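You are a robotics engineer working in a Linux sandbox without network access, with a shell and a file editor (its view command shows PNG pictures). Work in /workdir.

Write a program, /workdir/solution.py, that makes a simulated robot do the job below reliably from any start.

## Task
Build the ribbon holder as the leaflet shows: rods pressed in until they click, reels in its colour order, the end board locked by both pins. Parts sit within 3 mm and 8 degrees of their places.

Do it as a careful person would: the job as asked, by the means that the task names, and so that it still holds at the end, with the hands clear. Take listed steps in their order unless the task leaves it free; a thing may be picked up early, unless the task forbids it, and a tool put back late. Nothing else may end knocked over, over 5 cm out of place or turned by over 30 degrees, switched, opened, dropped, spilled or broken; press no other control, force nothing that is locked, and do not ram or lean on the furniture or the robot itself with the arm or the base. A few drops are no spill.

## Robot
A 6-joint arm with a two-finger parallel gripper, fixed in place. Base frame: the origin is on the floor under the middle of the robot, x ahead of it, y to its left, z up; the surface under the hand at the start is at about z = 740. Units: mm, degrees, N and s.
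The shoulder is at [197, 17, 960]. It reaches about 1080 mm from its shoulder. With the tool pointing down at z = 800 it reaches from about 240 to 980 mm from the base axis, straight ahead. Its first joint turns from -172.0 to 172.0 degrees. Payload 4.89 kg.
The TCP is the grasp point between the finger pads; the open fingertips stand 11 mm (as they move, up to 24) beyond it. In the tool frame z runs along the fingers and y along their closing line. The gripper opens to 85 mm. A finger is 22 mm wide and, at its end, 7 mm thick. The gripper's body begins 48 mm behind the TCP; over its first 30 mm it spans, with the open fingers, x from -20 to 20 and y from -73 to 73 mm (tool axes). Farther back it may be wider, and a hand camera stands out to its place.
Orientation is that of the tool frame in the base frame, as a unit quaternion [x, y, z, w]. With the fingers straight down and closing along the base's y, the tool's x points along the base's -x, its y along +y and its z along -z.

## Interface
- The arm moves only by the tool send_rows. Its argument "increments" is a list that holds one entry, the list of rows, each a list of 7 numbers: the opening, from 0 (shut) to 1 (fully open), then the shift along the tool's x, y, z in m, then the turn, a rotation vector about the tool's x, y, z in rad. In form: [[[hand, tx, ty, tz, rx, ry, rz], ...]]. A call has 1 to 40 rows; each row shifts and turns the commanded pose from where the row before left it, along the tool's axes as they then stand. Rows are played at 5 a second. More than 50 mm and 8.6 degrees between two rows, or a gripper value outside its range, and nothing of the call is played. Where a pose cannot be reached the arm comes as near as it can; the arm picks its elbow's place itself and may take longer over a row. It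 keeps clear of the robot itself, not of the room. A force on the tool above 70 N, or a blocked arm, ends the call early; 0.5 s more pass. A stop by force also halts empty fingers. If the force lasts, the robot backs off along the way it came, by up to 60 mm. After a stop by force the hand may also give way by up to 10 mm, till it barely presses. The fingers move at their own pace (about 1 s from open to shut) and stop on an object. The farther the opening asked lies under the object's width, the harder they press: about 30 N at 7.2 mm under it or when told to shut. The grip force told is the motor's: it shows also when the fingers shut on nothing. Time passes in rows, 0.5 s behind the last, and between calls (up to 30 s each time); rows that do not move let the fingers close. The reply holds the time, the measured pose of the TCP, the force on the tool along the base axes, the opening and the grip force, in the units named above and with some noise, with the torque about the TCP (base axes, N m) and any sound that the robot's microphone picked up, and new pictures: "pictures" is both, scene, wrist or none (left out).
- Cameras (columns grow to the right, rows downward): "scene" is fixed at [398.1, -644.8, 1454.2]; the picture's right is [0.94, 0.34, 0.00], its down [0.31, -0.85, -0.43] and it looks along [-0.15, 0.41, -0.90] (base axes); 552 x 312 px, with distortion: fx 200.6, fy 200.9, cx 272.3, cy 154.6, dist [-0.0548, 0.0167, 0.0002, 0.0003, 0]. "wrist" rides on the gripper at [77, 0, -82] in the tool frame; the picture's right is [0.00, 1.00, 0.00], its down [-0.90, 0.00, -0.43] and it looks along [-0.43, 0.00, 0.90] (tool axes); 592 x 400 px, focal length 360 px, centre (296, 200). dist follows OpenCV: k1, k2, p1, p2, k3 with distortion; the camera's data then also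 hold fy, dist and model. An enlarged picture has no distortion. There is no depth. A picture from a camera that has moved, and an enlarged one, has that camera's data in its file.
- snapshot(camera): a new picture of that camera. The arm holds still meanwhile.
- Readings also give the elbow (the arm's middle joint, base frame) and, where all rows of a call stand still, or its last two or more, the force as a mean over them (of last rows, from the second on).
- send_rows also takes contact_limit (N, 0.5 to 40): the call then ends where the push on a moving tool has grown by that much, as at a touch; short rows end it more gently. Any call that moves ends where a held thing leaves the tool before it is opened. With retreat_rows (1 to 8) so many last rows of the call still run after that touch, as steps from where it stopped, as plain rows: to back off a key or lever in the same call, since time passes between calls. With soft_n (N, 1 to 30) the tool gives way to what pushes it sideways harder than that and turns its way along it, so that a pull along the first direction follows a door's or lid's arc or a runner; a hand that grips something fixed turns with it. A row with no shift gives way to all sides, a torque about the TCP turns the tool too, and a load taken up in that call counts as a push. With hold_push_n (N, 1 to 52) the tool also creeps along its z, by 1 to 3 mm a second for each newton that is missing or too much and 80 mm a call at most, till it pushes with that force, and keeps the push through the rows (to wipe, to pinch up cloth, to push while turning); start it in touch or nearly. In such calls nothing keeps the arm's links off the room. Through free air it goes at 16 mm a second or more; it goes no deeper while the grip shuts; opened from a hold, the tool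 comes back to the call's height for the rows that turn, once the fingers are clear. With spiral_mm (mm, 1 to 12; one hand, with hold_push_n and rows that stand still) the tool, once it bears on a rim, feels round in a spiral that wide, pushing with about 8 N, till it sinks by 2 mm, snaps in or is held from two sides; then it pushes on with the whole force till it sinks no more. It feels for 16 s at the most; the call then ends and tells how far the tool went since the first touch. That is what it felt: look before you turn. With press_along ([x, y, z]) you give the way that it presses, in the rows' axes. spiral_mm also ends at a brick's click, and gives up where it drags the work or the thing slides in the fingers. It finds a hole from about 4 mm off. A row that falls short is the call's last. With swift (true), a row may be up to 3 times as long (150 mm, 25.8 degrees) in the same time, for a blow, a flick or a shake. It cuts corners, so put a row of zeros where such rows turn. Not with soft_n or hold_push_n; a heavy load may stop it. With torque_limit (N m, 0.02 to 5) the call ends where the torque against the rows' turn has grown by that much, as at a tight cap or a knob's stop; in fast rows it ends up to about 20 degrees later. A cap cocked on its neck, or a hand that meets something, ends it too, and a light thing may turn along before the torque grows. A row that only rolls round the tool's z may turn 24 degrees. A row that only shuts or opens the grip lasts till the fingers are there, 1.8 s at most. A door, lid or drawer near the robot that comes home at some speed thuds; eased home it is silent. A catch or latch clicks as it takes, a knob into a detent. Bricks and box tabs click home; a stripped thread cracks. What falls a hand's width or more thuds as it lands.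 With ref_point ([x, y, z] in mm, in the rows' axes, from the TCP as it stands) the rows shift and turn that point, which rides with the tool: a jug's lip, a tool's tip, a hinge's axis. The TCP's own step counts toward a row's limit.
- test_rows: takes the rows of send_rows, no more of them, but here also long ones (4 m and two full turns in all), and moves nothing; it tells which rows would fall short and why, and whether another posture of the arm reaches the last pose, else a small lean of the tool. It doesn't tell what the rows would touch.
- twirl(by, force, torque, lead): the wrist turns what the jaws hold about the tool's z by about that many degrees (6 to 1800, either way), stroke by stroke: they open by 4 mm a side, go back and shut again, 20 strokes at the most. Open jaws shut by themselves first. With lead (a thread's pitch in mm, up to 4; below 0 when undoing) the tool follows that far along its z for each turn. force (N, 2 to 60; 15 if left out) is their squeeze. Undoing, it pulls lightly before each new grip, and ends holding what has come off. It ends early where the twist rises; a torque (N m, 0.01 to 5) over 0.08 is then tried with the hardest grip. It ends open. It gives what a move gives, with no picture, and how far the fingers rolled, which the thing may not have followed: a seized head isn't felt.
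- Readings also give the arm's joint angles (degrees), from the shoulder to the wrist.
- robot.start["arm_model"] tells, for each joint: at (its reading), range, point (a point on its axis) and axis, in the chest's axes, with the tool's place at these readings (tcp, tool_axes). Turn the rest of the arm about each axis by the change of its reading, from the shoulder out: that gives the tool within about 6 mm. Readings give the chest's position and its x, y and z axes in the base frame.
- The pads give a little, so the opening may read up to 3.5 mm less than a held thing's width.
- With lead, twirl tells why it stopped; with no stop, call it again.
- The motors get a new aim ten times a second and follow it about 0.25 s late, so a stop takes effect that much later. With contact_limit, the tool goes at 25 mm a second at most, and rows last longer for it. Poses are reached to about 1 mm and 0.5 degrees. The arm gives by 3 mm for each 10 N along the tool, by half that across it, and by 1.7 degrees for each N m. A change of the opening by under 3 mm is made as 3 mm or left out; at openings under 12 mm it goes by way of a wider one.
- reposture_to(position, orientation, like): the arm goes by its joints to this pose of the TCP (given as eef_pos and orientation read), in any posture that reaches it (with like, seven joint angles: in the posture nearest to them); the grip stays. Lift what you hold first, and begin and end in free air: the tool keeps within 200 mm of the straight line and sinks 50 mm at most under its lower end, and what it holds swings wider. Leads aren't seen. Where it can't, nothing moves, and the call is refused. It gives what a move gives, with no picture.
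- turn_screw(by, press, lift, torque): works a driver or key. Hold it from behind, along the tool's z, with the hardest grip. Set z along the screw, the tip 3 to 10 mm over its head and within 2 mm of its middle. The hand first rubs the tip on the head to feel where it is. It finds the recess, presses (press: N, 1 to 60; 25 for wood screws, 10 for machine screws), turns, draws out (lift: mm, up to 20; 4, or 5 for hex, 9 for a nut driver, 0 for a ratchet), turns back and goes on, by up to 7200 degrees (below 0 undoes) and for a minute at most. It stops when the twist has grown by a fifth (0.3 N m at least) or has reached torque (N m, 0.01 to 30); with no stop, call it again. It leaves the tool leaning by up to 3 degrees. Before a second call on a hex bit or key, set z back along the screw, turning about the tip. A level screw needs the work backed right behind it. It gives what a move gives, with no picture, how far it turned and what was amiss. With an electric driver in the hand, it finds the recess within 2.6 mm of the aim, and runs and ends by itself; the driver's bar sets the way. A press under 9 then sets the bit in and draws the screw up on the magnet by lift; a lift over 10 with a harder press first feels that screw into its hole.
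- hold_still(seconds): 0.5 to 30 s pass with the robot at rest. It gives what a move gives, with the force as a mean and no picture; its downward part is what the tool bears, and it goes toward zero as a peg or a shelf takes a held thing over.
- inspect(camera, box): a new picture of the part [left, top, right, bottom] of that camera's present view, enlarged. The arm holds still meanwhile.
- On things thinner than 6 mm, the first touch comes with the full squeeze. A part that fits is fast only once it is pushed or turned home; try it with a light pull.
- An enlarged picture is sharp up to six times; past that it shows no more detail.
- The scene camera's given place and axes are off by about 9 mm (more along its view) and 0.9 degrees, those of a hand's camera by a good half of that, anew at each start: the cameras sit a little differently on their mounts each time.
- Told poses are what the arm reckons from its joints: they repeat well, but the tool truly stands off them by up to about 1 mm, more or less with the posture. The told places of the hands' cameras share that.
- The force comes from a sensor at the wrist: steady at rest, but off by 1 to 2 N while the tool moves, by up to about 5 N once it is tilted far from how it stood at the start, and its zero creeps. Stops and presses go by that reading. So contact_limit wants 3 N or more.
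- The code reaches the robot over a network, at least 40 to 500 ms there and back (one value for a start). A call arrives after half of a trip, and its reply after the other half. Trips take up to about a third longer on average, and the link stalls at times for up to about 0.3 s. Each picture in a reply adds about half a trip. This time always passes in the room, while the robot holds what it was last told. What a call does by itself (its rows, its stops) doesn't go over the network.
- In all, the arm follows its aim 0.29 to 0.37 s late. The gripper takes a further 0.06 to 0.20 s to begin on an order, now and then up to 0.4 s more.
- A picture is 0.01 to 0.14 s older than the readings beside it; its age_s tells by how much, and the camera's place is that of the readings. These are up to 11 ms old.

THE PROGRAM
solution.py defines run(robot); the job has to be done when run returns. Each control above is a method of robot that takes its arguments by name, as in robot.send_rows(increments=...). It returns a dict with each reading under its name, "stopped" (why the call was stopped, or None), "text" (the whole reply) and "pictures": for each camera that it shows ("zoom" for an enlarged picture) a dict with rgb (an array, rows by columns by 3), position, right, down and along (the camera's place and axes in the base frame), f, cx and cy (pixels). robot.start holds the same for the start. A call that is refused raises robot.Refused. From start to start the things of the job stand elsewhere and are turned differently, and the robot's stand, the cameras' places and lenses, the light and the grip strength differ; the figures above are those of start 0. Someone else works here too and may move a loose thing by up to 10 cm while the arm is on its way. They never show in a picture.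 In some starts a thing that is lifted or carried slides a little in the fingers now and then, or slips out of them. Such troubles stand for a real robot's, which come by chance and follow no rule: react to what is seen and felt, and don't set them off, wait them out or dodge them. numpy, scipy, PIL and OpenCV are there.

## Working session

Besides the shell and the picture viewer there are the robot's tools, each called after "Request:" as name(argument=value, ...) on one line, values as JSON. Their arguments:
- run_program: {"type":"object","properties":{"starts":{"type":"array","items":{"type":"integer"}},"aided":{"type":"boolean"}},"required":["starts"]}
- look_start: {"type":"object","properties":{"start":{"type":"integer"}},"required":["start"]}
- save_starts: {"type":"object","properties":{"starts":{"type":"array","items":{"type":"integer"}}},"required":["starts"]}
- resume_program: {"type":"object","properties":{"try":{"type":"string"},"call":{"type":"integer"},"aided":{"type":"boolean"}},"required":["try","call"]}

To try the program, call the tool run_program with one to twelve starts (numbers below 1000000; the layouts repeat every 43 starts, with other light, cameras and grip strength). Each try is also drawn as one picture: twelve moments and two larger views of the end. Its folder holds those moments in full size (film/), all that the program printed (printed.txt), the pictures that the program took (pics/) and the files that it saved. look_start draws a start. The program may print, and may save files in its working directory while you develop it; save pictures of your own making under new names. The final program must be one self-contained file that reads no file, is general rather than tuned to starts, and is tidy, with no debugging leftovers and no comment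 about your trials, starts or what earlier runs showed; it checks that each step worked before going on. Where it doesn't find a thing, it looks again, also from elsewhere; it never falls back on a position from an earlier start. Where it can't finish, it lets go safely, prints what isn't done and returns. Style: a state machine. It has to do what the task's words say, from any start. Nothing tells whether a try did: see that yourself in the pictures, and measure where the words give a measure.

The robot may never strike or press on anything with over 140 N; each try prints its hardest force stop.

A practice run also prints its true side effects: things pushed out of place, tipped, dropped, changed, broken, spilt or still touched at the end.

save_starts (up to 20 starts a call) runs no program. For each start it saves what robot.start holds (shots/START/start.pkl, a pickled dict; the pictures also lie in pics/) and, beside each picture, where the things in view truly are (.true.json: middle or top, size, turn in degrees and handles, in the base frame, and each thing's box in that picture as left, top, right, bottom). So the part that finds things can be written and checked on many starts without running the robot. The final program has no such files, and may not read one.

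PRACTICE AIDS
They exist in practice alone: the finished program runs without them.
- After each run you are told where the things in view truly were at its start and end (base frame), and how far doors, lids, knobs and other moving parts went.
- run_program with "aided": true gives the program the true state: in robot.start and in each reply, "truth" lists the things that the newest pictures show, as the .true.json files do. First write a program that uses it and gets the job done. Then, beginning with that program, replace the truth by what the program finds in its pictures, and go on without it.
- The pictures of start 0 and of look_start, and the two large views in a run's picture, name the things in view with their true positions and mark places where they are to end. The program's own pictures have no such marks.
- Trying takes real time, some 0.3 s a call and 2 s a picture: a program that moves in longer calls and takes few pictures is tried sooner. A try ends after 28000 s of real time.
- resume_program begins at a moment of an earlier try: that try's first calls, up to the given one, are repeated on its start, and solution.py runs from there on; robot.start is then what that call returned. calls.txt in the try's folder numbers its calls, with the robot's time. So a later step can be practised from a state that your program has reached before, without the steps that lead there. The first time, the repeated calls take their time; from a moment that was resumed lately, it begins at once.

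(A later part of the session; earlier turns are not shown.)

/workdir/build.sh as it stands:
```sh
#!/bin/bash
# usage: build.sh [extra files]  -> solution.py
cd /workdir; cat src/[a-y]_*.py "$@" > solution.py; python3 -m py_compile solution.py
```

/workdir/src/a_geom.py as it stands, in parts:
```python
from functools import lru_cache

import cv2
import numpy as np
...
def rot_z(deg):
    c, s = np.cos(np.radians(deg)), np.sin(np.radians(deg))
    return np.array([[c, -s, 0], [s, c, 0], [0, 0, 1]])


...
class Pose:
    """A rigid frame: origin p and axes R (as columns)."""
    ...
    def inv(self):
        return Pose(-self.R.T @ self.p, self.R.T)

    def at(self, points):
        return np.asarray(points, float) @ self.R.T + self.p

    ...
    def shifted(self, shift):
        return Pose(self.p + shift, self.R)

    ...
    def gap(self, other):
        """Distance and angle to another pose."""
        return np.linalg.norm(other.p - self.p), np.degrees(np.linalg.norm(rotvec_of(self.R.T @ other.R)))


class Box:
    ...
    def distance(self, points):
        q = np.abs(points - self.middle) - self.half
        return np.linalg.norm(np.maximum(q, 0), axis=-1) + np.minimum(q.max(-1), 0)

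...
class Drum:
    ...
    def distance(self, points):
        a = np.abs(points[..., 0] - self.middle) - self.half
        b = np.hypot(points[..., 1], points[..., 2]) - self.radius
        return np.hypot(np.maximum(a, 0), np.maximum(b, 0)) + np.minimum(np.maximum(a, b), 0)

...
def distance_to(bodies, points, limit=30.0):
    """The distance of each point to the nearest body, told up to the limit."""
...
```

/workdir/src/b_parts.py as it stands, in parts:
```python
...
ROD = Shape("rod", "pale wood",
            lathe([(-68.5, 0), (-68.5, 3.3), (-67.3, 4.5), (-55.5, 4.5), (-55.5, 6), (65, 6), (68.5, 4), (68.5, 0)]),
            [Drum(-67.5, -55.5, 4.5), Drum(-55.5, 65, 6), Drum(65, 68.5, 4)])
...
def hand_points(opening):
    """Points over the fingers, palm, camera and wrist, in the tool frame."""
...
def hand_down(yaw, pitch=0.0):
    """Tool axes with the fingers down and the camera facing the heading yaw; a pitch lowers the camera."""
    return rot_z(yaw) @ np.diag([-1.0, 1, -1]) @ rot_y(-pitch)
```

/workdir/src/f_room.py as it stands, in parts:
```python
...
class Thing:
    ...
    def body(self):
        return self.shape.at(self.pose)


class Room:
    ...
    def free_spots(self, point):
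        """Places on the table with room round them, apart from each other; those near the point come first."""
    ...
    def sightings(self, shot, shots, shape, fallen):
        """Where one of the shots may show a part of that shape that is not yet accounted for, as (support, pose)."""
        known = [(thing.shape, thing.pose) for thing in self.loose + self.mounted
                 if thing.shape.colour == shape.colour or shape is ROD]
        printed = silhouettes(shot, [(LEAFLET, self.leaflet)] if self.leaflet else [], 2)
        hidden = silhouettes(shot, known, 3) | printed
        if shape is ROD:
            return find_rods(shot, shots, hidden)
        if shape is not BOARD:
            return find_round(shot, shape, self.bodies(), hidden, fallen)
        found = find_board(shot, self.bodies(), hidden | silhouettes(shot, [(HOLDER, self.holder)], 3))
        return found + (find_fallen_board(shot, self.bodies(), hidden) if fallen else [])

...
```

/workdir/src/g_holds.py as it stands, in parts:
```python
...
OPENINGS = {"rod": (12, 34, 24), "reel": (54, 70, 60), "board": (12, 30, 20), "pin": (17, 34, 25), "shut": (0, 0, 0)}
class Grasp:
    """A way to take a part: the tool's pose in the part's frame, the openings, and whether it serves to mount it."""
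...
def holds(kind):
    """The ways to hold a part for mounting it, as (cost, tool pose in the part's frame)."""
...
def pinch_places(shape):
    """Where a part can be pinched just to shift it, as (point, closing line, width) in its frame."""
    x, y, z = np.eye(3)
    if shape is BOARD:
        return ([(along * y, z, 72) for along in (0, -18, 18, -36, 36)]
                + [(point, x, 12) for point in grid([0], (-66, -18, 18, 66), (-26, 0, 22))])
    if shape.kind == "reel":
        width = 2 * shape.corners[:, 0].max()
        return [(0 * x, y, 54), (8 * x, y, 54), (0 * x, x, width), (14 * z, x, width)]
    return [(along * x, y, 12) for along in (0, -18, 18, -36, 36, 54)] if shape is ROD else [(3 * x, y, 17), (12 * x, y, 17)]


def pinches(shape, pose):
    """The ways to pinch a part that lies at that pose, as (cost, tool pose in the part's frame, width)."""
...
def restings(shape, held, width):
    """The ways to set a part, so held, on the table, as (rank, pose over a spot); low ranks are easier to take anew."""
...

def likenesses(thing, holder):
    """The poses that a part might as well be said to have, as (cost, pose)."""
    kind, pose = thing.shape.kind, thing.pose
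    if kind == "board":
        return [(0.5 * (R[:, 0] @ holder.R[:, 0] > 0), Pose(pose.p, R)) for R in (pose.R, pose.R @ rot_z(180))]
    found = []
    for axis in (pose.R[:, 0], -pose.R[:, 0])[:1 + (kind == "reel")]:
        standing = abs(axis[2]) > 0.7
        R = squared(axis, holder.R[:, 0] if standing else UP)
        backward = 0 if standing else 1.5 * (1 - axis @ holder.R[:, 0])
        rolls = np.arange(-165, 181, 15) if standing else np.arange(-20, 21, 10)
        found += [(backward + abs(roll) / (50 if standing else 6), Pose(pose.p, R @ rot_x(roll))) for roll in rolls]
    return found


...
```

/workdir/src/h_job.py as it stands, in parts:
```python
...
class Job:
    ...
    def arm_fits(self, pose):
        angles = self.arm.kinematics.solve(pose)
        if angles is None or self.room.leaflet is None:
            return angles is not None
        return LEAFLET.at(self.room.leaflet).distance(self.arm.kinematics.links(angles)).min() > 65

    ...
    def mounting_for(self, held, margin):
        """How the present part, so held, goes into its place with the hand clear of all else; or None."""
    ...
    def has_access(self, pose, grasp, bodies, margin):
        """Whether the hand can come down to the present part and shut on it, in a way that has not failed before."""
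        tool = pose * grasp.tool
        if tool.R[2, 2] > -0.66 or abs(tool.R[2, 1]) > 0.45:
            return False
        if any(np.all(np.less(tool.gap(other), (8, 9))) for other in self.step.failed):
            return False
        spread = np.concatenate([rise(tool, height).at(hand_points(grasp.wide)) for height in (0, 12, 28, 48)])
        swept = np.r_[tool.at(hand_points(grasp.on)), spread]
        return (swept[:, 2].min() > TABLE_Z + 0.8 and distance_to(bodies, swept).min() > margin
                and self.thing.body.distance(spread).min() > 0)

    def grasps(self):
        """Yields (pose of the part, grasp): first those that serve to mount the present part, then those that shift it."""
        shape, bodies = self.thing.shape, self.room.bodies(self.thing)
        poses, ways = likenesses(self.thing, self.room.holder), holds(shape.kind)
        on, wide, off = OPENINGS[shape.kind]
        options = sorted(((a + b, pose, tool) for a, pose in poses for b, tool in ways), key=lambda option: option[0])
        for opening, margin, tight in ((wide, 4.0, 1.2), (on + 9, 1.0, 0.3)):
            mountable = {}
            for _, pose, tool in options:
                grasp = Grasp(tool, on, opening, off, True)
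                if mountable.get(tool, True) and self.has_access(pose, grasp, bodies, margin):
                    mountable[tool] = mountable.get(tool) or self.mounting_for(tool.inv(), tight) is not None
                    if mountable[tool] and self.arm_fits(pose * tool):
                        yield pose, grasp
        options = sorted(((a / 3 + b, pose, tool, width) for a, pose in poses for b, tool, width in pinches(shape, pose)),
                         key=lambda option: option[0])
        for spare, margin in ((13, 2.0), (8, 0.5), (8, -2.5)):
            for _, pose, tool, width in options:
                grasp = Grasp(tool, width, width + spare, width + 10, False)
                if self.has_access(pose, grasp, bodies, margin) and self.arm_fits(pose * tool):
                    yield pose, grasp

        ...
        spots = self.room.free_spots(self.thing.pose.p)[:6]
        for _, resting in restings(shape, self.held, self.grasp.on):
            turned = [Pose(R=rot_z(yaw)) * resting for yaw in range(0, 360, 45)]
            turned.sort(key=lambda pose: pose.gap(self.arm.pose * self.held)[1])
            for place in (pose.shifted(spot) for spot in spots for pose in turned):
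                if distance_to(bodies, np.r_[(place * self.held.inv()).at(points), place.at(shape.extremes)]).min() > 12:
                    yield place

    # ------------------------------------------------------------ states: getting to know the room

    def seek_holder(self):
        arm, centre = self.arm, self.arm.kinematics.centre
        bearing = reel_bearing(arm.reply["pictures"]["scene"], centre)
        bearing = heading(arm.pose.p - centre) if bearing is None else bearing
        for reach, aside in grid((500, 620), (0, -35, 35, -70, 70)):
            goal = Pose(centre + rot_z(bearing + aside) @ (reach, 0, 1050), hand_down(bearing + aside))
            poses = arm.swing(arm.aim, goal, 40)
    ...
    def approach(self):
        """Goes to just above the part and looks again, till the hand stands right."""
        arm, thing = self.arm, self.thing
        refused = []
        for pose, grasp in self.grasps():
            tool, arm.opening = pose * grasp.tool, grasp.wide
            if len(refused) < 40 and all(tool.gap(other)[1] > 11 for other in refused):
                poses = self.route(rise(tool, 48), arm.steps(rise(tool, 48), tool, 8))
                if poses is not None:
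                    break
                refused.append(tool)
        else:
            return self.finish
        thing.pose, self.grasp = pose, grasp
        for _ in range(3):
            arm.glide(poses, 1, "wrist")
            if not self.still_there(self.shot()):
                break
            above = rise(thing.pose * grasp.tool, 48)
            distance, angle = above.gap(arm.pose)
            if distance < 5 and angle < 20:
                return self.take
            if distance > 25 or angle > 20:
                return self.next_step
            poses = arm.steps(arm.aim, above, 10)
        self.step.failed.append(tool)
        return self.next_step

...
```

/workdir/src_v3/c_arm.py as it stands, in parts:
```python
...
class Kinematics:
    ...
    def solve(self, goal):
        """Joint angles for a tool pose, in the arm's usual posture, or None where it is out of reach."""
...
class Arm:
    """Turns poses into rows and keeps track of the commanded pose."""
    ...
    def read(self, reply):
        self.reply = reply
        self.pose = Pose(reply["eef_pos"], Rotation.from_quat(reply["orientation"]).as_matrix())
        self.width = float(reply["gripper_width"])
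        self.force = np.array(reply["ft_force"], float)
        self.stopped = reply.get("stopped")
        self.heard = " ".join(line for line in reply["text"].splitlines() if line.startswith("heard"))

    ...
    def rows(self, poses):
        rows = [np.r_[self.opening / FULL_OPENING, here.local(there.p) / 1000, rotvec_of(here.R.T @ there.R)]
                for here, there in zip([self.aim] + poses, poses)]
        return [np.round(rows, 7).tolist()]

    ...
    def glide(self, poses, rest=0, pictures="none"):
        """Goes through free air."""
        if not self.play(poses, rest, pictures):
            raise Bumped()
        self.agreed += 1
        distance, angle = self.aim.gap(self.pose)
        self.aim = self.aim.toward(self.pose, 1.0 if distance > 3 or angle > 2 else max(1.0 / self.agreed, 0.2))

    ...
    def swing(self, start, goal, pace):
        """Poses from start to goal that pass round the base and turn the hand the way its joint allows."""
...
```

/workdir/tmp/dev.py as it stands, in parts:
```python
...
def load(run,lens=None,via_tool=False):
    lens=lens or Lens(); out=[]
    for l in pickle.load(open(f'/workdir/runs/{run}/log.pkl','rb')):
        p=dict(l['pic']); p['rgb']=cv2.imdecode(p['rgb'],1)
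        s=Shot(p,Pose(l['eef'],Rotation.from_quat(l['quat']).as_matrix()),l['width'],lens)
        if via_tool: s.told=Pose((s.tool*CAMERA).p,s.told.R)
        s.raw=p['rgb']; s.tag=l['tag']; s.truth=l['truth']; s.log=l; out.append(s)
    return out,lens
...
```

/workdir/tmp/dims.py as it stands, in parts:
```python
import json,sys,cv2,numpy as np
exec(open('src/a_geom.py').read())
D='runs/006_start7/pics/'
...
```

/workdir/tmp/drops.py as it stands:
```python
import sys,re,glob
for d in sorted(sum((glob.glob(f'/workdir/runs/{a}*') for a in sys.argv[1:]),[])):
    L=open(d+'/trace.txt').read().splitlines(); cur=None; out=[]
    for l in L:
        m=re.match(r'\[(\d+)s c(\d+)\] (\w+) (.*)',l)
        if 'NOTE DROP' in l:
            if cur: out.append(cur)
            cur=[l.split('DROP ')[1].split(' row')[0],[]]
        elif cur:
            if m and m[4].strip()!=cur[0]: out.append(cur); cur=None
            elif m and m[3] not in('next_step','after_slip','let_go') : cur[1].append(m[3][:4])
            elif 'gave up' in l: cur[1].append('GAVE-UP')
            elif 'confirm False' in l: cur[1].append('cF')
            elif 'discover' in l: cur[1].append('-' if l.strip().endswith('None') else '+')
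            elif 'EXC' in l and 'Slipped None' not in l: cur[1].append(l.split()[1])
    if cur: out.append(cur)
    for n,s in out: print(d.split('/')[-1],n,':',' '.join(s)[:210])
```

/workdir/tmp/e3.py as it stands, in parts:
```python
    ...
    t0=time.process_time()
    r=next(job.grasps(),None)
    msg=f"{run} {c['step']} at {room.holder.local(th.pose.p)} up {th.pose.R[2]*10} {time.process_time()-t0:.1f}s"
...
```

```bash
cd /workdir && python3 - <<'E'
def sub(f,a,b,cnt=1):
    s=open(f).read(); assert s.count(a)>=1,(f,a); open(f,'w').write(s.replace(a,b,cnt))
def between(f,a,b,new):
    s=open(f).read(); i=s.index(a); j=s.index(b,i); open(f,'w').write(s[:i]+new+s[j:])
f='src/g_holds.py'
sub(f,'''    return [(along * x, y, 12) for along in (0, -18, 18, -36, 36, 54)] if shape is ROD else [(3 * x, y, 17), (12 * x, y, 17)]
''','''    if shape is ROD:
        return [(along * x, y, 12) for along in (0, -18, 18, -36, 36, 54)]
    return [(3 * x, y, 17), (12 * x, y, 17), (6 * y, x, 43), (-6 * y, x, 43)]
''')
sub(f,'''def likenesses(thing, holder):
    """The poses that a part might as well be said to have, as (cost, pose)."""
    kind, pose = thing.shape.kind, thing.pose
''','''def likenesses(kind, pose, holder):
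    """The poses that a part might as well be said to have, as (cost, pose)."""
''')
f='src/h_job.py'
sub(f,"self.thing.body.distance(spread)","self.step.shape.at(pose).distance(spread)")
between(f,'    def grasps(self):','    # ------------------------------------------------------------ states: getting','''    def mounting_grasps(self, place):
        """Yields (pose of the part, grasp) for the ways to take the present part there that serve to mount it."""
        kind, bodies = self.step.shape.kind, self.room.bodies(self.thing)
        on, wide, off = OPENINGS[kind]
        ways = product(likenesses(kind, place, self.room.holder), holds(kind))
        options = sorted(((a + b, pose, tool) for (a, pose), (b, tool) in ways), key=lambda option: option[0])
        for opening, margin, tight in ((wide, 4.0, 1.2), (on + 9, 1.0, 0.3)):
            mountable = {}
            for _, pose, tool in options:
                grasp = Grasp(tool, on, opening, off, True)
                if mountable.get(tool, True) and self.has_access(pose, grasp, bodies, margin):
                    mountable[tool] = mountable.get(tool) or self.mounting_for(tool.inv(), tight) is not None
                    if mountable[tool] and self.arm_fits(pose * tool):
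                        yield pose, grasp

    def shifting_grasps(self, place):
        """Yields (pose of the part, grasp) for the ways to take the present part there just to set it down elsewhere."""
        shape, bodies = self.step.shape, self.room.bodies(self.thing)
        options = sorted(((a / 3 + b, pose, tool, width) for a, pose in likenesses(shape.kind, place, self.room.holder)
                          for b, tool, width in pinches(shape, pose)), key=lambda option: option[0])
        for spare, margin in ((13, 2.0), (8, 0.5), (8, -2.5)):
            for _, pose, tool, width in options:
                grasp = Grasp(tool, width, width + spare, width + 10, False)
                if self.has_access(pose, grasp, bodies, margin) and self.arm_fits(pose * tool):
                    yield pose, grasp

    def places(self):
        """Yields poses on bare table for the held part, first those at which it can be taken to be mounted."""
        shape, bodies, points = self.step.shape, self.room.bodies(), hand_points(self.grasp.off)
        spots, others = self.room.free_spots(self.thing.pose.p)[:5], []
        for rank, resting in restings(shape, self.held, self.grasp.on):
            turned = [Pose(R=rot_z(yaw)) * resting for yaw in range(0, 360, 45)]
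            turned.sort(key=lambda pose: pose.gap(self.arm.pose * self.held)[1])
            for place in (pose.shifted(spot) for spot in spots for pose in turned):
                tool = place * self.held.inv()
                if distance_to(bodies, np.r_[tool.at(points), place.at(shape.extremes)]).min() > 12 and self.arm_fits(tool):
                    if rank < 2 and any(self.mounting_grasps(place)):
                        yield place
                    else:
                        others.append(place)
        yield from others

''')
sub(f,"for pose, grasp in self.grasps():","for pose, grasp in chain(self.mounting_grasps(thing.pose), self.shifting_grasps(thing.pose)):")
sub('src/a_geom.py','from functools import lru_cache\n','from functools import lru_cache\nfrom itertools import chain, product\n')
sub('tmp/e3.py','next(job.grasps(),None)','next(chain(job.mounting_grasps(th.pose),job.shifting_grasps(th.pose)),None)',2)
E
OMP_NUM_THREADS=1 timeout 570 python3 tmp/e3.py board,pin 024_start10 024_start28 024_start34 024_start31 2>&1 | cut -c1-200; cat tmp/drop.py | head -30;  ./mkdrop.sh "('rod','pin','board','purple','red')" "{'rod':0.5,'pin':0.6,'board':1,'reel':0.5}" 0
```

```text
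024_start10 end board at [264.5  48.9  15.5] up [ 9.9  0.8 -1. ] 0.1s pinch 72/85 z [-7.1  0.2 -7.1] -> [269.5 119.9  78. ] up [0. 1. 0.] then True
024_start28 end board at [183.5   3.   15.4] up [ 9.9 -0.3  1.6] 0.1s pinch 72/85 z [-2.3 -6.8 -7. ] -> [ 229.5 -149.6   78. ] up [ 0. -1.  0.] then True
024_start28 far pin at [285.9  76.9  10. ] up [-0.   0.4 10. ] 0.5s pinch 43/56 z [  0.1  -0.1 -10. ] -> [459.9 220.    8.9] up [0. 0. 1.] then True
024_start34 end board at [247.1  37.3  13.3] up [ 9.9  0.7 -0.9] 0.1s pinch 72/85 z [-5.2 -4.8 -7. ] -> [379.8 230.3  78. ] up [0. 1. 0.] then True
024_start31 end board at [301.3 -19.1  21.3] up [10. -0.  0.] 0.4s pinch 72/85 z [-0.9 -3.6 -9.3] -> [420. 240.   6.] up [-1.  0.  0.] then False

# ---- development only: drops parts on purpose
_ONLY, _DROPS = ONLY_, DROPS_
_QUICK = QUICK_
_rng = np.random.default_rng()
_count, _want = {}, {}
_next = Job.next_step
def next_step(self):
    for s in self.steps:
        if not any(w in s.name.split() for w in _ONLY):
            s.done = True
    return _next(self)
Job.next_step = next_step
_finish = Job.finish
def finish(self):
    if self.step is not None and self.held is None and not self.step.done:
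        say('   NOTE gave up', self.step.name); print('gave up', self.step.name)
        self.step.done = True
        return self.next_step
    return _finish(self)
Job.finish = finish
_go = Job.go
def go(self, goal, pictures="none"):
    name = self.step.name if self.step else ''
    if name not in _want:
        n = max([n for w, n in _DROPS.items() if w in name.split()] + [0])
        _want[name] = int(n) + (_rng.random() < n % 1)
    if self.held is None or pictures != "wrist" or _count.get(name, 0) >= _want[name]:
        return _go(self, goal, pictures)
    poses = self.route(goal)
```

Request:
run_program(starts=[28,29,30,31,34,35], aided=true)

```text
start 28: the program ran to its end; ended at 425 s after 217 calls; force stops 0; side effects: none; picture: runs/025_start28/film.png
truly, at the start (base frame, mm): locking pin middle [458.0, 410.0, 761.0], turned 66.0 degrees; locking pin middle [500.0, 215.0, 766.0], turned -95.0 degrees; end board middle [436.0, 136.0, 791.0], turned -95.0 degrees; red ribbon reel middle [506.0, 841.0, 776.0], turned 160.0 degrees; yellow ribbon reel middle [398.0, 760.0, 776.0], turned 160.0 degrees; green ribbon reel middle [518.0, 900.0, 776.0], turned 160.0 degrees; blue ribbon reel middle [414.0, 830.0, 776.0], turned 160.0 degrees; purple ribbon reel middle [480.0, 722.0, 776.0], turned 160.0 degrees; orange ribbon reel middle [429.0, 901.0, 776.0], turned 160.0 degrees; pink ribbon reel middle [493.0, 783.0, 776.0], turned 160.0 degrees; holder rod middle [390.0, 239.0, 771.0], turned 84.0 degrees; holder rod middle [442.0, 234.0, 771.0], turned 84.0 degrees; rod rest middle [442.0, 208.0, 755.0], turned -95.0 degrees
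truly, at the end (base frame, mm): locking pin middle [487.0, 472.0, 764.0], turned 66.0 degrees; locking pin middle [363.0, 472.0, 764.0], turned -94.0 degrees; end board middle [424.0, 488.0, 790.0], turned 90.0 degrees; red ribbon reel middle [387.0, 585.0, 791.0], turned 3.0 degrees; yellow ribbon reel middle [398.0, 760.0, 776.0], turned -50.0 degrees; green ribbon reel middle [518.0, 900.0, 776.0], turned -50.0 degrees; blue ribbon reel middle [414.0, 830.0, 776.0], turned -50.0 degrees; purple ribbon reel middle [463.0, 581.0, 791.0], turned 180.0 degrees; orange ribbon reel middle [429.0, 901.0, 776.0], turned -50.0 degrees; pink ribbon reel middle [493.0, 783.0, 776.0], turned -50.0 degrees; holder rod middle [387.0, 543.0, 792.0], turned 12.0 degrees; holder rod middle [463.0, 543.0, 792.0], turned 179.0 degrees; rod rest middle [441.0, 208.0, 755.0], turned -95.0 degrees; ribbon holder leaflet middle [742.0, 450.0, 873.0], turned -83.0 degrees; reel cradle middle [457.0, 821.0, 748.0], turned -102.0 degrees
The ribbon holder is built.

start 29: the program ran to its end; ended at 534 s after 238 calls; force stops 0; side effects: none; picture: runs/025_start29/film.png
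truly, at the start (base frame, mm): locking pin middle [503.0, 311.0, 761.0], turned 130.0 degrees; locking pin middle [546.0, 197.0, 761.0], turned -168.0 degrees; end board middle [321.0, 84.0, 791.0], turned -87.0 degrees; red ribbon reel middle [457.0, 695.0, 776.0], turned 164.0 degrees; yellow ribbon reel middle [354.0, 607.0, 776.0], turned 164.0 degrees; green ribbon reel middle [466.0, 754.0, 776.0], turned 164.0 degrees; blue ribbon reel middle [365.0, 679.0, 776.0], turned 164.0 degrees; purple ribbon reel middle [438.0, 574.0, 776.0], turned 164.0 degrees; orange ribbon reel middle [376.0, 750.0, 776.0], turned 164.0 degrees; pink ribbon reel middle [448.0, 637.0, 776.0], turned 164.0 degrees; holder rod middle [262.0, 180.0, 771.0], turned 91.0 degrees; holder rod middle [314.0, 182.0, 771.0], turned 91.0 degrees; ribbon holder leaflet middle [700.0, 370.0, 873.0], turned -96.0 degrees; reel cradle middle [409.0, 672.0, 748.0], turned -99.0 degrees
truly, at the end (base frame, mm): locking pin middle [487.0, 372.0, 764.0], turned 142.0 degrees; locking pin middle [363.0, 372.0, 764.0], turned 135.0 degrees; end board middle [447.0, 257.0, 746.0], turned -174.0 degrees; red ribbon reel middle [387.0, 486.0, 791.0], turned 0.0 degrees; yellow ribbon reel middle [354.0, 607.0, 776.0], turned -49.0 degrees; green ribbon reel middle [466.0, 754.0, 776.0], turned -49.0 degrees; blue ribbon reel middle [365.0, 679.0, 776.0], turned -49.0 degrees; purple ribbon reel middle [463.0, 482.0, 791.0], turned 177.0 degrees; orange ribbon reel middle [376.0, 750.0, 776.0], turned -49.0 degrees; pink ribbon reel middle [448.0, 637.0, 776.0], turned -49.0 degrees; holder rod middle [387.0, 444.0, 792.0], turned 177.0 degrees; holder rod middle [463.0, 444.0, 792.0], turned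 4.0 degrees; rod rest middle [317.0, 156.0, 755.0], turned -87.0 degrees; ribbon holder leaflet middle [700.0, 370.0, 873.0], turned -96.0 degrees; reel cradle middle [409.0, 672.0, 748.0], turned -99.0 degrees
gave up end board
The ribbon holder is built.

start 30: the program ran to its end; ended at 350 s after 238 calls; force stops 0; side effects: none; picture: runs/025_start30/film.png
truly, at the start (base frame, mm): locking pin middle [227.0, -561.0, 761.0], turned -86.0 degrees; locking pin middle [63.0, -653.0, 761.0], turned 71.0 degrees; end board middle [-2.0, -432.0, 791.0], turned 175.0 degrees; red ribbon reel middle [663.0, -522.0, 776.0], turned 68.0 degrees; yellow ribbon reel middle [587.0, -411.0, 776.0], turned 68.0 degrees; green ribbon reel middle [721.0, -537.0, 776.0], turned 68.0 degrees; blue ribbon reel middle [657.0, -429.0, 776.0], turned 68.0 degrees; purple ribbon reel middle [545.0, -491.0, 776.0], turned 68.0 degrees; orange ribbon reel middle [726.0, -447.0, 776.0], turned 68.0 degrees; pink ribbon reel middle [606.0, -507.0, 776.0], turned 68.0 degrees; holder rod middle [101.0, -387.0, 771.0], turned -7.0 degrees; holder rod middle [97.0, -439.0, 771.0], turned -7.0 degrees; reel cradle middle [645.0, -472.0, 748.0], turned 165.0 degrees
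truly, at the end (base frame, mm): locking pin middle [322.0, -537.0, 764.0], turned 114.0 degrees; locking pin middle [322.0, -413.0, 764.0], turned 24.0 degrees; end board middle [-2.0, -433.0, 791.0], turned 175.0 degrees; red ribbon reel middle [433.0, -437.0, 791.0], turned -90.0 degrees; yellow ribbon reel middle [587.0, -411.0, 776.0], turned -144.0 degrees; green ribbon reel middle [721.0, -537.0, 776.0], turned -144.0 degrees; blue ribbon reel middle [657.0, -429.0, 776.0], turned -144.0 degrees; purple ribbon reel middle [432.0, -513.0, 791.0], turned -87.0 degrees; orange ribbon reel middle [726.0, -447.0, 776.0], turned -144.0 degrees; pink ribbon reel middle [606.0, -507.0, 776.0], turned -144.0 degrees; holder rod middle [393.0, -437.0, 792.0], turned -88.0 degrees; holder rod middle [393.0, -513.0, 792.0], turned -88.0 degrees; rod rest middle [70.0, -439.0, 755.0], turned 175.0 degrees; ribbon holder leaflet middle [404.0, -749.0, 873.0], turned -180.0 degrees; reel cradle middle [645.0, -472.0, 748.0], turned 165.0 degrees
gave up end board
The ribbon holder is built.

start 31: the program ran to its end; ended at 562 s after 266 calls; force stops 0; side effects: none; picture: runs/025_start31/film.png
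truly, at the start (base frame, mm): locking pin middle [299.0, -457.0, 761.0], turned 93.0 degrees; locking pin middle [189.0, -601.0, 761.0], turned -87.0 degrees; end board middle [78.0, -420.0, 791.0], turned -169.0 degrees; red ribbon reel middle [756.0, -523.0, 776.0], turned 71.0 degrees; yellow ribbon reel middle [673.0, -417.0, 776.0], turned 71.0 degrees; green ribbon reel middle [815.0, -535.0, 776.0], turned 71.0 degrees; blue ribbon reel middle [744.0, -431.0, 776.0], turned 71.0 degrees; purple ribbon reel middle [636.0, -499.0, 776.0], turned 71.0 degrees; orange ribbon reel middle [814.0, -445.0, 776.0], turned 71.0 degrees; pink ribbon reel middle [698.0, -511.0, 776.0], turned 71.0 degrees; holder rod middle [165.0, -348.0, 771.0], turned 9.0 degrees; holder rod middle [174.0, -400.0, 771.0], turned 9.0 degrees; rod rest middle [149.0, -406.0, 755.0], turned -169.0 degrees
truly, at the end (base frame, mm): locking pin middle [422.0, -537.0, 764.0], turned 63.0 degrees; locking pin middle [422.0, -413.0, 764.0], turned -112.0 degrees; end board middle [438.0, -475.0, 790.0], turned 180.0 degrees; red ribbon reel middle [534.0, -437.0, 791.0], turned -90.0 degrees; yellow ribbon reel middle [673.0, -417.0, 776.0], turned -139.0 degrees; green ribbon reel middle [815.0, -535.0, 776.0], turned -139.0 degrees; blue ribbon reel middle [744.0, -431.0, 776.0], turned -139.0 degrees; purple ribbon reel middle [532.0, -513.0, 791.0], turned 90.0 degrees; orange ribbon reel middle [814.0, -445.0, 776.0], turned -139.0 degrees; pink ribbon reel middle [698.0, -511.0, 776.0], turned -139.0 degrees; holder rod middle [493.0, -437.0, 792.0], turned 87.0 degrees; holder rod middle [493.0, -513.0, 792.0], turned -88.0 degrees; rod rest middle [149.0, -406.0, 755.0],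 turned -169.0 degrees; reel cradle middle [735.0, -474.0, 748.0], turned 169.0 degrees; ribbon holder leaflet middle [543.0, -764.0, 873.0], turned -179.0 degrees
The ribbon holder is built.

start 34: the program ran to its end; ended at 354 s after 202 calls; force stops 0; side effects: none; picture: runs/025_start34/film.png
truly, at the start (base frame, mm): locking pin middle [344.0, -404.0, 761.0], turned -6.0 degrees; locking pin middle [182.0, -535.0, 766.0], turned 165.0 degrees; end board middle [116.0, -457.0, 791.0], turned 165.0 degrees; red ribbon reel middle [844.0, -426.0, 776.0], turned 80.0 degrees; yellow ribbon reel middle [746.0, -333.0, 776.0], turned 80.0 degrees; green ribbon reel middle [904.0, -428.0, 776.0], turned 80.0 degrees; blue ribbon reel middle [818.0, -337.0, 776.0], turned 80.0 degrees; purple ribbon reel middle [723.0, -420.0, 776.0], turned 80.0 degrees; orange ribbon reel middle [890.0, -340.0, 776.0], turned 80.0 degrees; pink ribbon reel middle [785.0, -423.0, 776.0], turned 80.0 degrees; holder rod middle [225.0, -431.0, 771.0], turned -16.0 degrees; holder rod middle [211.0, -481.0, 771.0], turned -16.0 degrees; reel cradle middle [816.0, -381.0, 748.0], turned 177.0 degrees
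truly, at the end (base frame, mm): locking pin middle [472.0, -537.0, 764.0], turned -5.0 degrees; locking pin middle [472.0, -413.0, 764.0], turned 165.0 degrees; end board middle [488.0, -474.0, 790.0], turned 0.0 degrees; red ribbon reel middle [584.0, -437.0, 791.0], turned -87.0 degrees; yellow ribbon reel middle [746.0, -333.0, 776.0], turned -131.0 degrees; green ribbon reel middle [904.0, -428.0, 776.0], turned -131.0 degrees; blue ribbon reel middle [818.0, -337.0, 776.0], turned -131.0 degrees; purple ribbon reel middle [580.0, -513.0, 791.0], turned 90.0 degrees; orange ribbon reel middle [890.0, -340.0, 776.0], turned -131.0 degrees; pink ribbon reel middle [785.0, -423.0, 776.0], turned -131.0 degrees; holder rod middle [543.0, -437.0, 792.0], turned 89.0 degrees; holder rod middle [543.0, -513.0, 792.0], turned -88.0 degrees; rod rest middle [185.0, -476.0, 755.0], turned 165.0 degrees; ribbon holder leaflet middle [558.0, -763.0, 873.0], turned -171.0 degrees; reel cradle middle [816.0, -381.0, 748.0], turned 177.0 degrees
The ribbon holder is built.

start 35: the program ran to its end; ended at 700 s after 357 calls; force stops 0; side effects: none; picture: runs/025_start35/film.png
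truly, at the start (base frame, mm): locking pin middle [393.0, -522.0, 761.0], turned 111.0 degrees; locking pin middle [270.0, -613.0, 766.0], turned 179.0 degrees; end board middle [187.0, -554.0, 791.0], turned 179.0 degrees; red ribbon reel middle [844.0, -520.0, 776.0], turned 108.0 degrees; yellow ribbon reel middle [714.0, -485.0, 776.0], turned 108.0 degrees; green ribbon reel middle [898.0, -494.0, 776.0], turned 108.0 degrees; blue ribbon reel middle [779.0, -453.0, 776.0], turned 108.0 degrees; purple ribbon reel middle [734.0, -573.0, 776.0], turned 108.0 degrees; orange ribbon reel middle [844.0, -422.0, 776.0], turned 108.0 degrees; pink ribbon reel middle [791.0, -545.0, 776.0], turned 108.0 degrees; holder rod middle [286.0, -501.0, 771.0], turned -2.0 degrees; holder rod middle [285.0, -553.0, 771.0], turned -2.0 degrees; rod rest middle [259.0, -555.0, 755.0], turned 179.0 degrees; ribbon holder leaflet middle [446.0, -814.0, 873.0], turned 165.0 degrees
truly, at the end (base frame, mm): locking pin middle [472.0, -587.0, 764.0], turned 180.0 degrees; locking pin middle [472.0, -463.0, 764.0], turned -174.0 degrees; end board middle [488.0, -524.0, 790.0], turned 180.0 degrees; red ribbon reel middle [585.0, -487.0, 791.0], turned -89.0 degrees; yellow ribbon reel middle [714.0, -485.0, 776.0], turned -103.0 degrees; green ribbon reel middle [898.0, -494.0, 776.0], turned -103.0 degrees; blue ribbon reel middle [779.0, -453.0, 776.0], turned -103.0 degrees; purple ribbon reel middle [582.0, -563.0, 791.0], turned 90.0 degrees; orange ribbon reel middle [844.0, -422.0, 776.0], turned -103.0 degrees; pink ribbon reel middle [791.0, -545.0, 776.0], turned -103.0 degrees; holder rod middle [543.0, -487.0, 792.0], turned 55.0 degrees; holder rod middle [543.0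, -563.0, 792.0], turned -43.0 degrees; rod rest middle [259.0, -555.0, 755.0], turned 179.0 degrees; ribbon holder leaflet middle [446.0, -814.0, 873.0], turned 165.0 degrees; reel cradle middle [798.0, -493.0, 748.0], turned -154.0 degrees
The ribbon holder is built.
```

```bash
cd /workdir && python3 tmp/drops.py 025; grep -A200 "end board" runs/025_start30/trace.txt | grep -B200 -m1 "gave up" | cut -c1-170 | head -70
```

```text
025_start28 purple reel : chec sear - loca swee sear + loca appr take carr fit_ chec
025_start28 end board : sear + loca appr take carr fit_ chec
025_start29 purple reel : sear + loca appr take carr fit_ chec
025_start29 red reel : sear + loca appr take carr fit_ chec
025_start29 end board : sear + loca appr fini GAVE-UP
025_start29 near pin : sear + loca appr take carr fit_ chec
025_start30 near pin : sear + loca appr take carr fit_ back carr fit_ chec
025_start31 far rod : sear + sear + loca appr loca appr take carr fit_ chec
025_start31 end board : sear + loca appr take carr fit_ chec
025_start31 far pin : sear + loca appr take carr fit_ chec
025_start31 near pin : sear + loca appr take carr fit_ back carr fit_ chec
025_start34 near rod : sear + loca appr take carr fit_ chec
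025_start34 end board : sear + loca appr take carr fit_ chec
025_start35 far rod : sear + loca appr take carr fit_ chec
025_start35 near rod : sear + loca appr take carr fit_ chec
025_start35 end board : sear + loca appr take put_ loca appr take carr fit_ back carr fit_ back carr fit_ chec
025_start35 far pin : sear + loca appr cF sear + loca appr take put_ loca appr take carr fit_ chec
025_start35 near pin : sear + sear + loca appr take carr fit_ chec
[167s c120] locate end board
     refused row 9, 10, 11 (row 9: the arm would meet the robot's body; short by 7.0 mm and 1.0 degrees; no clear posture reaches the last pose from here; it does  of 11
     refused row 11, 12, 13 (row 11: the arm would meet the robot's body; short by 9.0 mm and 1.0 degrees; no clear posture reaches the last pose from here; it doe of 15
     refused row 12, 13, 14 (row 12: the arm would meet the robot's body; short by 11.0 mm and 1.0 degrees; no clear posture reaches the last pose from here; it do of 17
     refused row 8, 9, 10, 11, 12 (row 8: the arm would meet the robot's body; short by 14.0 mm and 2.0 degrees; no clear posture reaches the last pose from here) of 12
     refused row 10, 11, 12, 13, 14, 16 (row 10: the arm would meet the robot's body; short by 15.0 mm and 2.0 degrees; no clear posture reaches the last pose from of 16
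     refused row 11, 12, 13, 14, 15, 17, 18 (row 11: the arm would meet the robot's body; short by 15.0 mm and 2.0 degrees; no clear posture reaches the last pose  of 18
     confirm True board [450.7 -42.9  50.1] moved [0.2 0.1] axis [57.1 -4.9 -0.1] true-est [-0.2  0.3  0. ] tilt 0
[171s c128] approach end board
     refused row 12, 13, 14, 15, 16, 17, 18, 19, 20, 21, 22, 23, 24, 25, 26, 27, 28 (row 12: the arm would meet the robot's body; short by 1.0 mm and 7.0 degrees;  of 37
     refused row 12, 13, 14, 15, 16, 17, 18, 19, 20, 21, 22, 23, 24, 25, 26, 27, 28 (row 12: the arm would meet the robot's body; short by 1.0 mm and 7.0 degrees;  of 39
     refused row 13, 14, 15, 16, 17, 18, 19, 20, 21, 22, 23, 24, 25, 26, 27, 28, 29, 30, 31, 32, 33, 34, 35, 36, 37, 38, 39, 40 (row 13: the arm would meet the rob of 40
     refused row 6, 7 (row 6: the arm would meet the robot's body; short by 3.0 mm and 3.0 degrees; no clear posture reaches the last pose from here; it does with  of 13
     refused row 6, 7 (row 6: the arm would meet the robot's body; short by 3.0 mm and 4.0 degrees; no clear posture reaches the last pose from here; it does with  of 15
     refused row 8, 9 (row 8: the arm would meet the robot's body; short by 3.0 mm and 5.0 degrees; no clear posture reaches the last pose from here; it does with  of 18
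     refused row 34, 35, 36, 37 (row 34: the arm would meet the robot's body; short by 8.0 mm and 0.0 degrees; no clear posture reaches the last pose from here; it of 37
     refused row 14, 36, 37, 38, 39 (row 14: the arm would meet the robot's body; short by 1.0 mm and 6.0 degrees; no clear posture reaches the last pose from here of 39
     refused row 14, 15, 16, 17, 18, 19, 37, 38, 39, 40 (row 14: the arm would meet the robot's body; short by 1.0 mm and 6.0 degrees; no clear posture reaches the of 40
     refused row 11, 12, 13, 14, 15, 16, 17, 18, 19, 20, 21, 22, 23, 24, 25, 26, 27, 28, 29, 30, 31, 33, 34, 35, 36, 37 (row 11: the arm would meet the robot's bod of 37
     refused row 11, 12, 13, 14, 15, 16, 17, 18, 19, 20, 21, 22, 23, 24, 25, 26, 27, 28, 29, 30, 31, 33, 34, 35, 36, 37, 38, 39 (row 11: the arm would meet the rob of 39
     refused row 12, 13, 14, 15, 16, 17, 18, 19, 20, 21, 22, 23, 24, 25, 26, 27, 28, 29, 30, 31, 32, 33, 34, 35, 36, 37, 38, 39, 40 (row 12: the arm would meet the of 40
     refused row 4, 5, 6, 7, 8, 9, 10, 11, 12, 13, 14 (row 4: the arm would meet the robot's body; short by 6.0 mm and 7.0 degrees; no clear posture reaches the la of 14
     refused row 4, 5, 6, 7, 8, 10, 11, 12, 13, 14, 15, 16 (row 4: the arm would meet the robot's body; short by 5.0 mm and 7.0 degrees; no clear posture reaches t of 16
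     refused row 6, 7, 8, 9, 10, 12, 13, 14, 15, 16, 17, 18, 19 (row 6: the arm would meet the robot's body; short by 4.0 mm and 7.0 degrees; no clear posture reac of 19
     refused row 10, 11, 12, 13 (row 10: the arm would meet the robot's body; short by 8.0 mm and 0.0 degrees; no clear posture reaches the last pose from here; it of 13
     refused row 12, 13, 14, 15 (row 12: the arm would meet the robot's body; short by 8.0 mm and 0.0 degrees; no clear posture reaches the last pose from here; it of 15
     refused row 15, 16, 17, 18 (row 15: the arm would meet the robot's body; short by 8.0 mm and 0.0 degrees; no clear posture reaches the last pose from here; it of 18
     refused row 10, 11, 12, 13, 14, 15 (row 10: the arm would meet the robot's body; short by 1.0 mm and 7.0 degrees; another posture of the arm reaches the last  of 37
     refused row 10, 11, 12, 13, 14, 15 (row 10: the arm would meet the robot's body; short by 1.0 mm and 7.0 degrees; another posture of the arm reaches the last  of 39
     refused row 11, 12, 13, 14, 15, 16, 17, 18, 19, 20, 21, 31, 32, 33, 34, 35, 36, 37, 38, 39, 40 (row 11: the arm would meet the robot's body; short by 1.0 mm a of 40
     refused row 10, 11, 12, 13, 14, 15, 16, 17, 18, 19, 20, 21, 22, 23, 24, 25, 26, 27, 28, 29, 30, 31, 33, 34, 35, 36, 37 (row 10: the arm would meet the robot's of 37
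     refused row 10, 11, 12, 13, 14, 15, 16, 17, 18, 19, 20, 21, 22, 23, 24, 25, 26, 27, 28, 29, 30, 31, 33, 34, 35, 36, 37, 38, 39 (row 10: the arm would meet the of 39
     refused row 11, 12, 13, 14, 15, 16, 17, 18, 19, 20, 21, 22, 23, 24, 25, 26, 27, 28, 29, 30, 31, 32, 33, 34, 35, 36, 37, 38, 39, 40 (row 11: the arm would meet of 40
     refused row 3, 4, 5, 6, 7, 8, 9, 10, 11, 12, 13, 14, 15 (row 3: the arm would meet the robot's body; short by 5.0 mm and 7.0 degrees; no clear posture reaches of 15
     refused row 3, 4, 5, 6, 7, 8, 9, 11, 12, 13, 14, 15, 16, 17 (row 3: the arm would meet the robot's body; short by 4.0 mm and 7.0 degrees; no clear posture rea of 17
     refused row 5, 6, 7, 8, 9, 10, 11, 13, 14, 15, 16, 17, 18, 19, 20 (row 5: the arm would meet the robot's body; short by 4.0 mm and 7.0 degrees; no clear postu of 20
     refused row 7 (row 7: the arm would meet the robot's body; short by 5.0 mm and 7.0 degrees; another posture of the arm reaches the last pose) of 13
     refused row 7 (row 7: the arm would meet the robot's body; short by 4.0 mm and 7.0 degrees; another posture of the arm reaches the last pose) of 15
     refused row 9 (row 9: the arm would meet the robot's body; short by 3.0 mm and 7.0 degrees; another posture of the arm reaches the last pose) of 18
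[171s c158] finish end board
   NOTE gave up end board
```

```bash
cd /workdir && python3 - <<'E'
import pickle,numpy as np
s=pickle.load(open('shots/30/start.pkl','rb'))
print(s['arm_model'], s['chest position'], s['joint angles'], s['elbow'], s['eef_pos'])
E
grep -h "test_rows" runs/025_start30/calls.txt | sed -n '30,50p' | cut -c1-400; sed -n 125,135p runs/025_start30/calls.txt | cut -c1-500; for r in runs/02[1-5]*; do echo -n "$(basename $r):$(grep -c refused $r/trace.txt) "; done
```

```text
{'at': [-51.49, 10.1, 0.0, 94.25, 104.35, 90.0, -51.47], 'range': [[-170.0, 170.0], [-95.0, 112.0], [0.0, 0.0], [2.0, 164.0], [-66.0, 273.0], [-170.0, 170.0], [-175.0, 175.0]], 'point': [[60.0, 0.0, 0.0], [168.0, 85.9, 0.0], [168.0, 85.9, 0.0], [111.9, -53.9, 418.4], [348.3, -351.1, 321.3], [447.7, -272.0, 321.3], [510.0, -350.3, 221.3]], 'axis': [[0.0, 0.0, 1.0], [0.7825, 0.6227, 0.0], [0.0, 0.0, 0.0], [0.7825, 0.6227, 0.0], [-0.7825, -0.6227, 0.0], [-0.6227, 0.7825, -0.0001], [0.0, -0.0001, -1.0]], 'slides': [False, False, False, False, False, False, False], 'tcp': [510.0, -350.3, 79.2], 'tool_axes': [[-1.0, 0.0003, 0.0], [0.0003, 1.0, -0.0001], [0.0, -0.0001, -1.0]]} [-0.1, 0.0, 960.0] [-51.5, 10.1, 0.0, 94.3, 104.4, 90.0, -51.5] [112.0, -54.0, 1378.1] [510.0, -350.4, 1039.3]
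59 69.5 s test_rows
60 69.6 s test_rows
61 69.7 s test_rows
62 69.8 s test_rows
63 69.9 s test_rows
64 70.0 s test_rows
65 70.0 s test_rows
71 80.7 s test_rows
81 97.1 s test_rows
83 98.8 s test_rows
85 101.0 s test_rows
91 110.9 s test_rows
100 130.9 s test_rows
102 132.7 s test_rows
104 135.1 s test_rows
110 144.5 s test_rows
119 165.2 s test_rows
121 167.0 s test_rows
122 167.0 s test_rows
123 167.1 s test_rows
124 167.2 s test_rows
125 167.3 s test_rows
126 167.3 s test_rows
127 167.4 s test_rows
128 170.6 s send_rows
129 170.8 s test_rows
130 170.9 s test_rows
131 171.0 s test_rows
132 171.1 s test_rows
133 171.1 s test_rows
134 171.2 s test_rows
135 171.4 s test_rows
021_start0:0 021_start10:0 021_start11:0 021_start12:0 021_start13:0 021_start14:0 021_start15:0 021_start16:0 021_start6:0 021_start9:0 022_start10:0 022_start17:0 022_start18:0 022_start19:0 022_start20:0 022_start21:0 022_start22:0 022_start23:0 022_start24:0 022_start25:38 022_start26:0 022_start27:0 023_start10:0 023_start28:0 023_start29:0 023_start31:15 023_start34:6 023_start35:6 023_start36:0 023_start37:0 024_start10:0 024_start28:0 024_start29:0 024_start30:60 024_start31:12 024_start32:0 024_start33:0 024_start34:0 024_start38:0 024_start39:6 024_start40:0 024_start41:0 025_start28:0 025_start29:0 025_start30:54 025_start31:12 025_start34:0 025_start35:0 
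```

View /workdir/runs/025_start30/film.png

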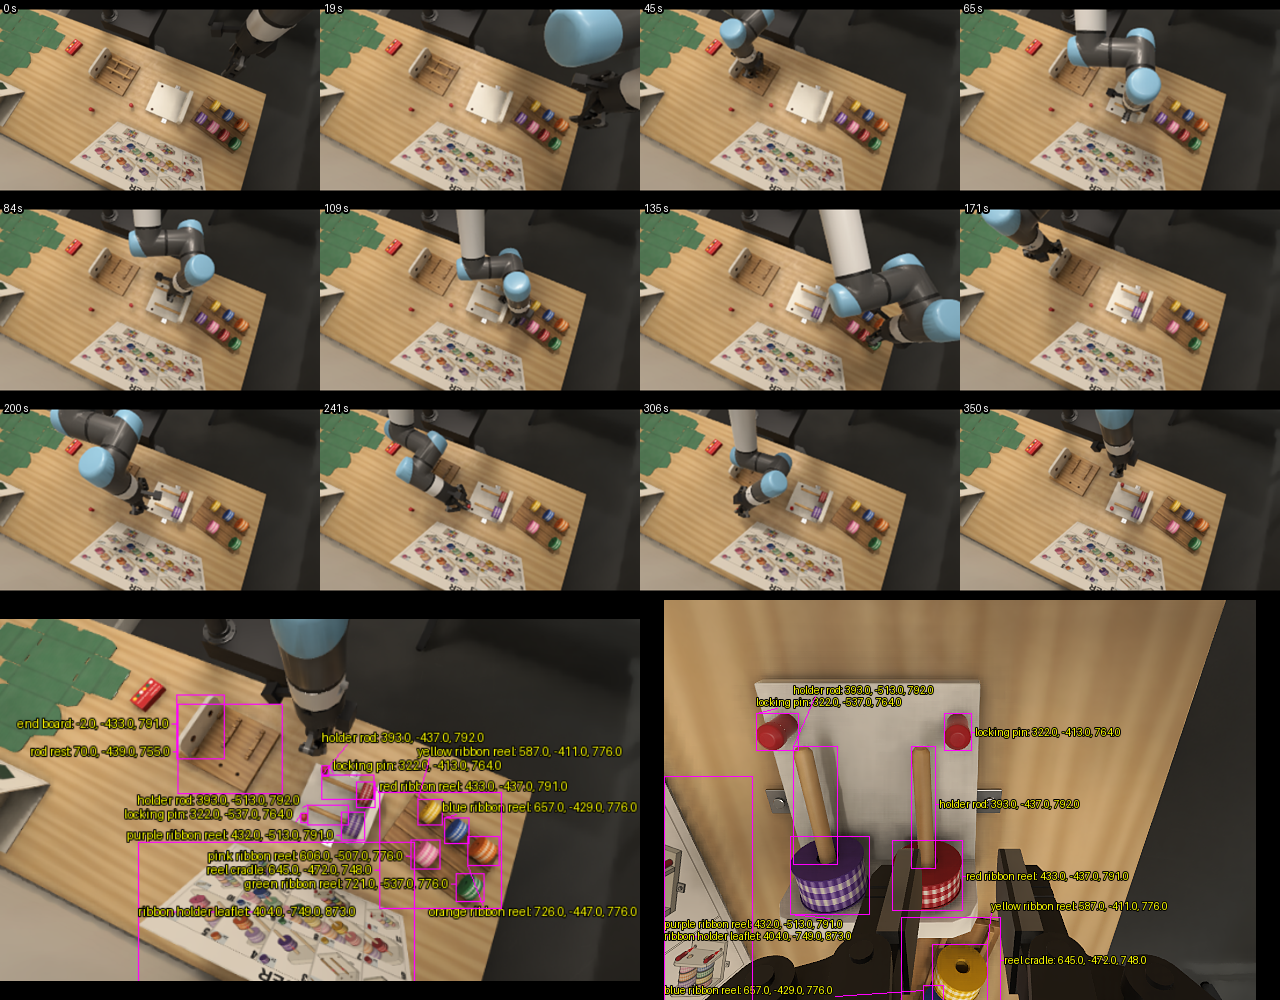

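```bash
cd /workdir && cat > tmp/probe.py <<'E'

def run(robot):
    np.set_printoptions(suppress=True, linewidth=200, precision=0)
    arm = Arm(robot); K = arm.kinematics
    mid = Pose((150, -470, 950), hand_down(-90))
    arm.glide(arm.swing(arm.aim, mid, 40), 1)
    shown = 0
    for x, y, z in ((-2, -432, 815), (-2, -432, 863), (-2, -432, 960), (-2, -500, 815), (-2, -380, 815), (30, -432, 815), (-60, -432, 815)):
        for yaw in (-95, 85):
            out = []
            for pitch in (-45, -30, -15, 0, 15, 30, 45):
                goal = Pose((x, y, z), hand_down(yaw, pitch)); a = K.solve(goal)
                if a is None:
                    out.append(f'{pitch}:noik'); continue
                poses = arm.swing(arm.aim, goal, 40)
                r = robot.test_rows(increments=arm.rows(poses))
                s = r.get('would fall short')
                if s and shown < 3: print(s); shown += 1
                out.append(f"{pitch}:{'ok' if not s else 'X' + ('(other)' if 'another posture' in s else '')} j1={a[0]:.0f},{a[1]:.0f},{a[2]:.0f}")
            print((x, y, z), yaw, ' | '.join(out))
E
./build.sh tmp/probe.py
```

```text
(no output)
```

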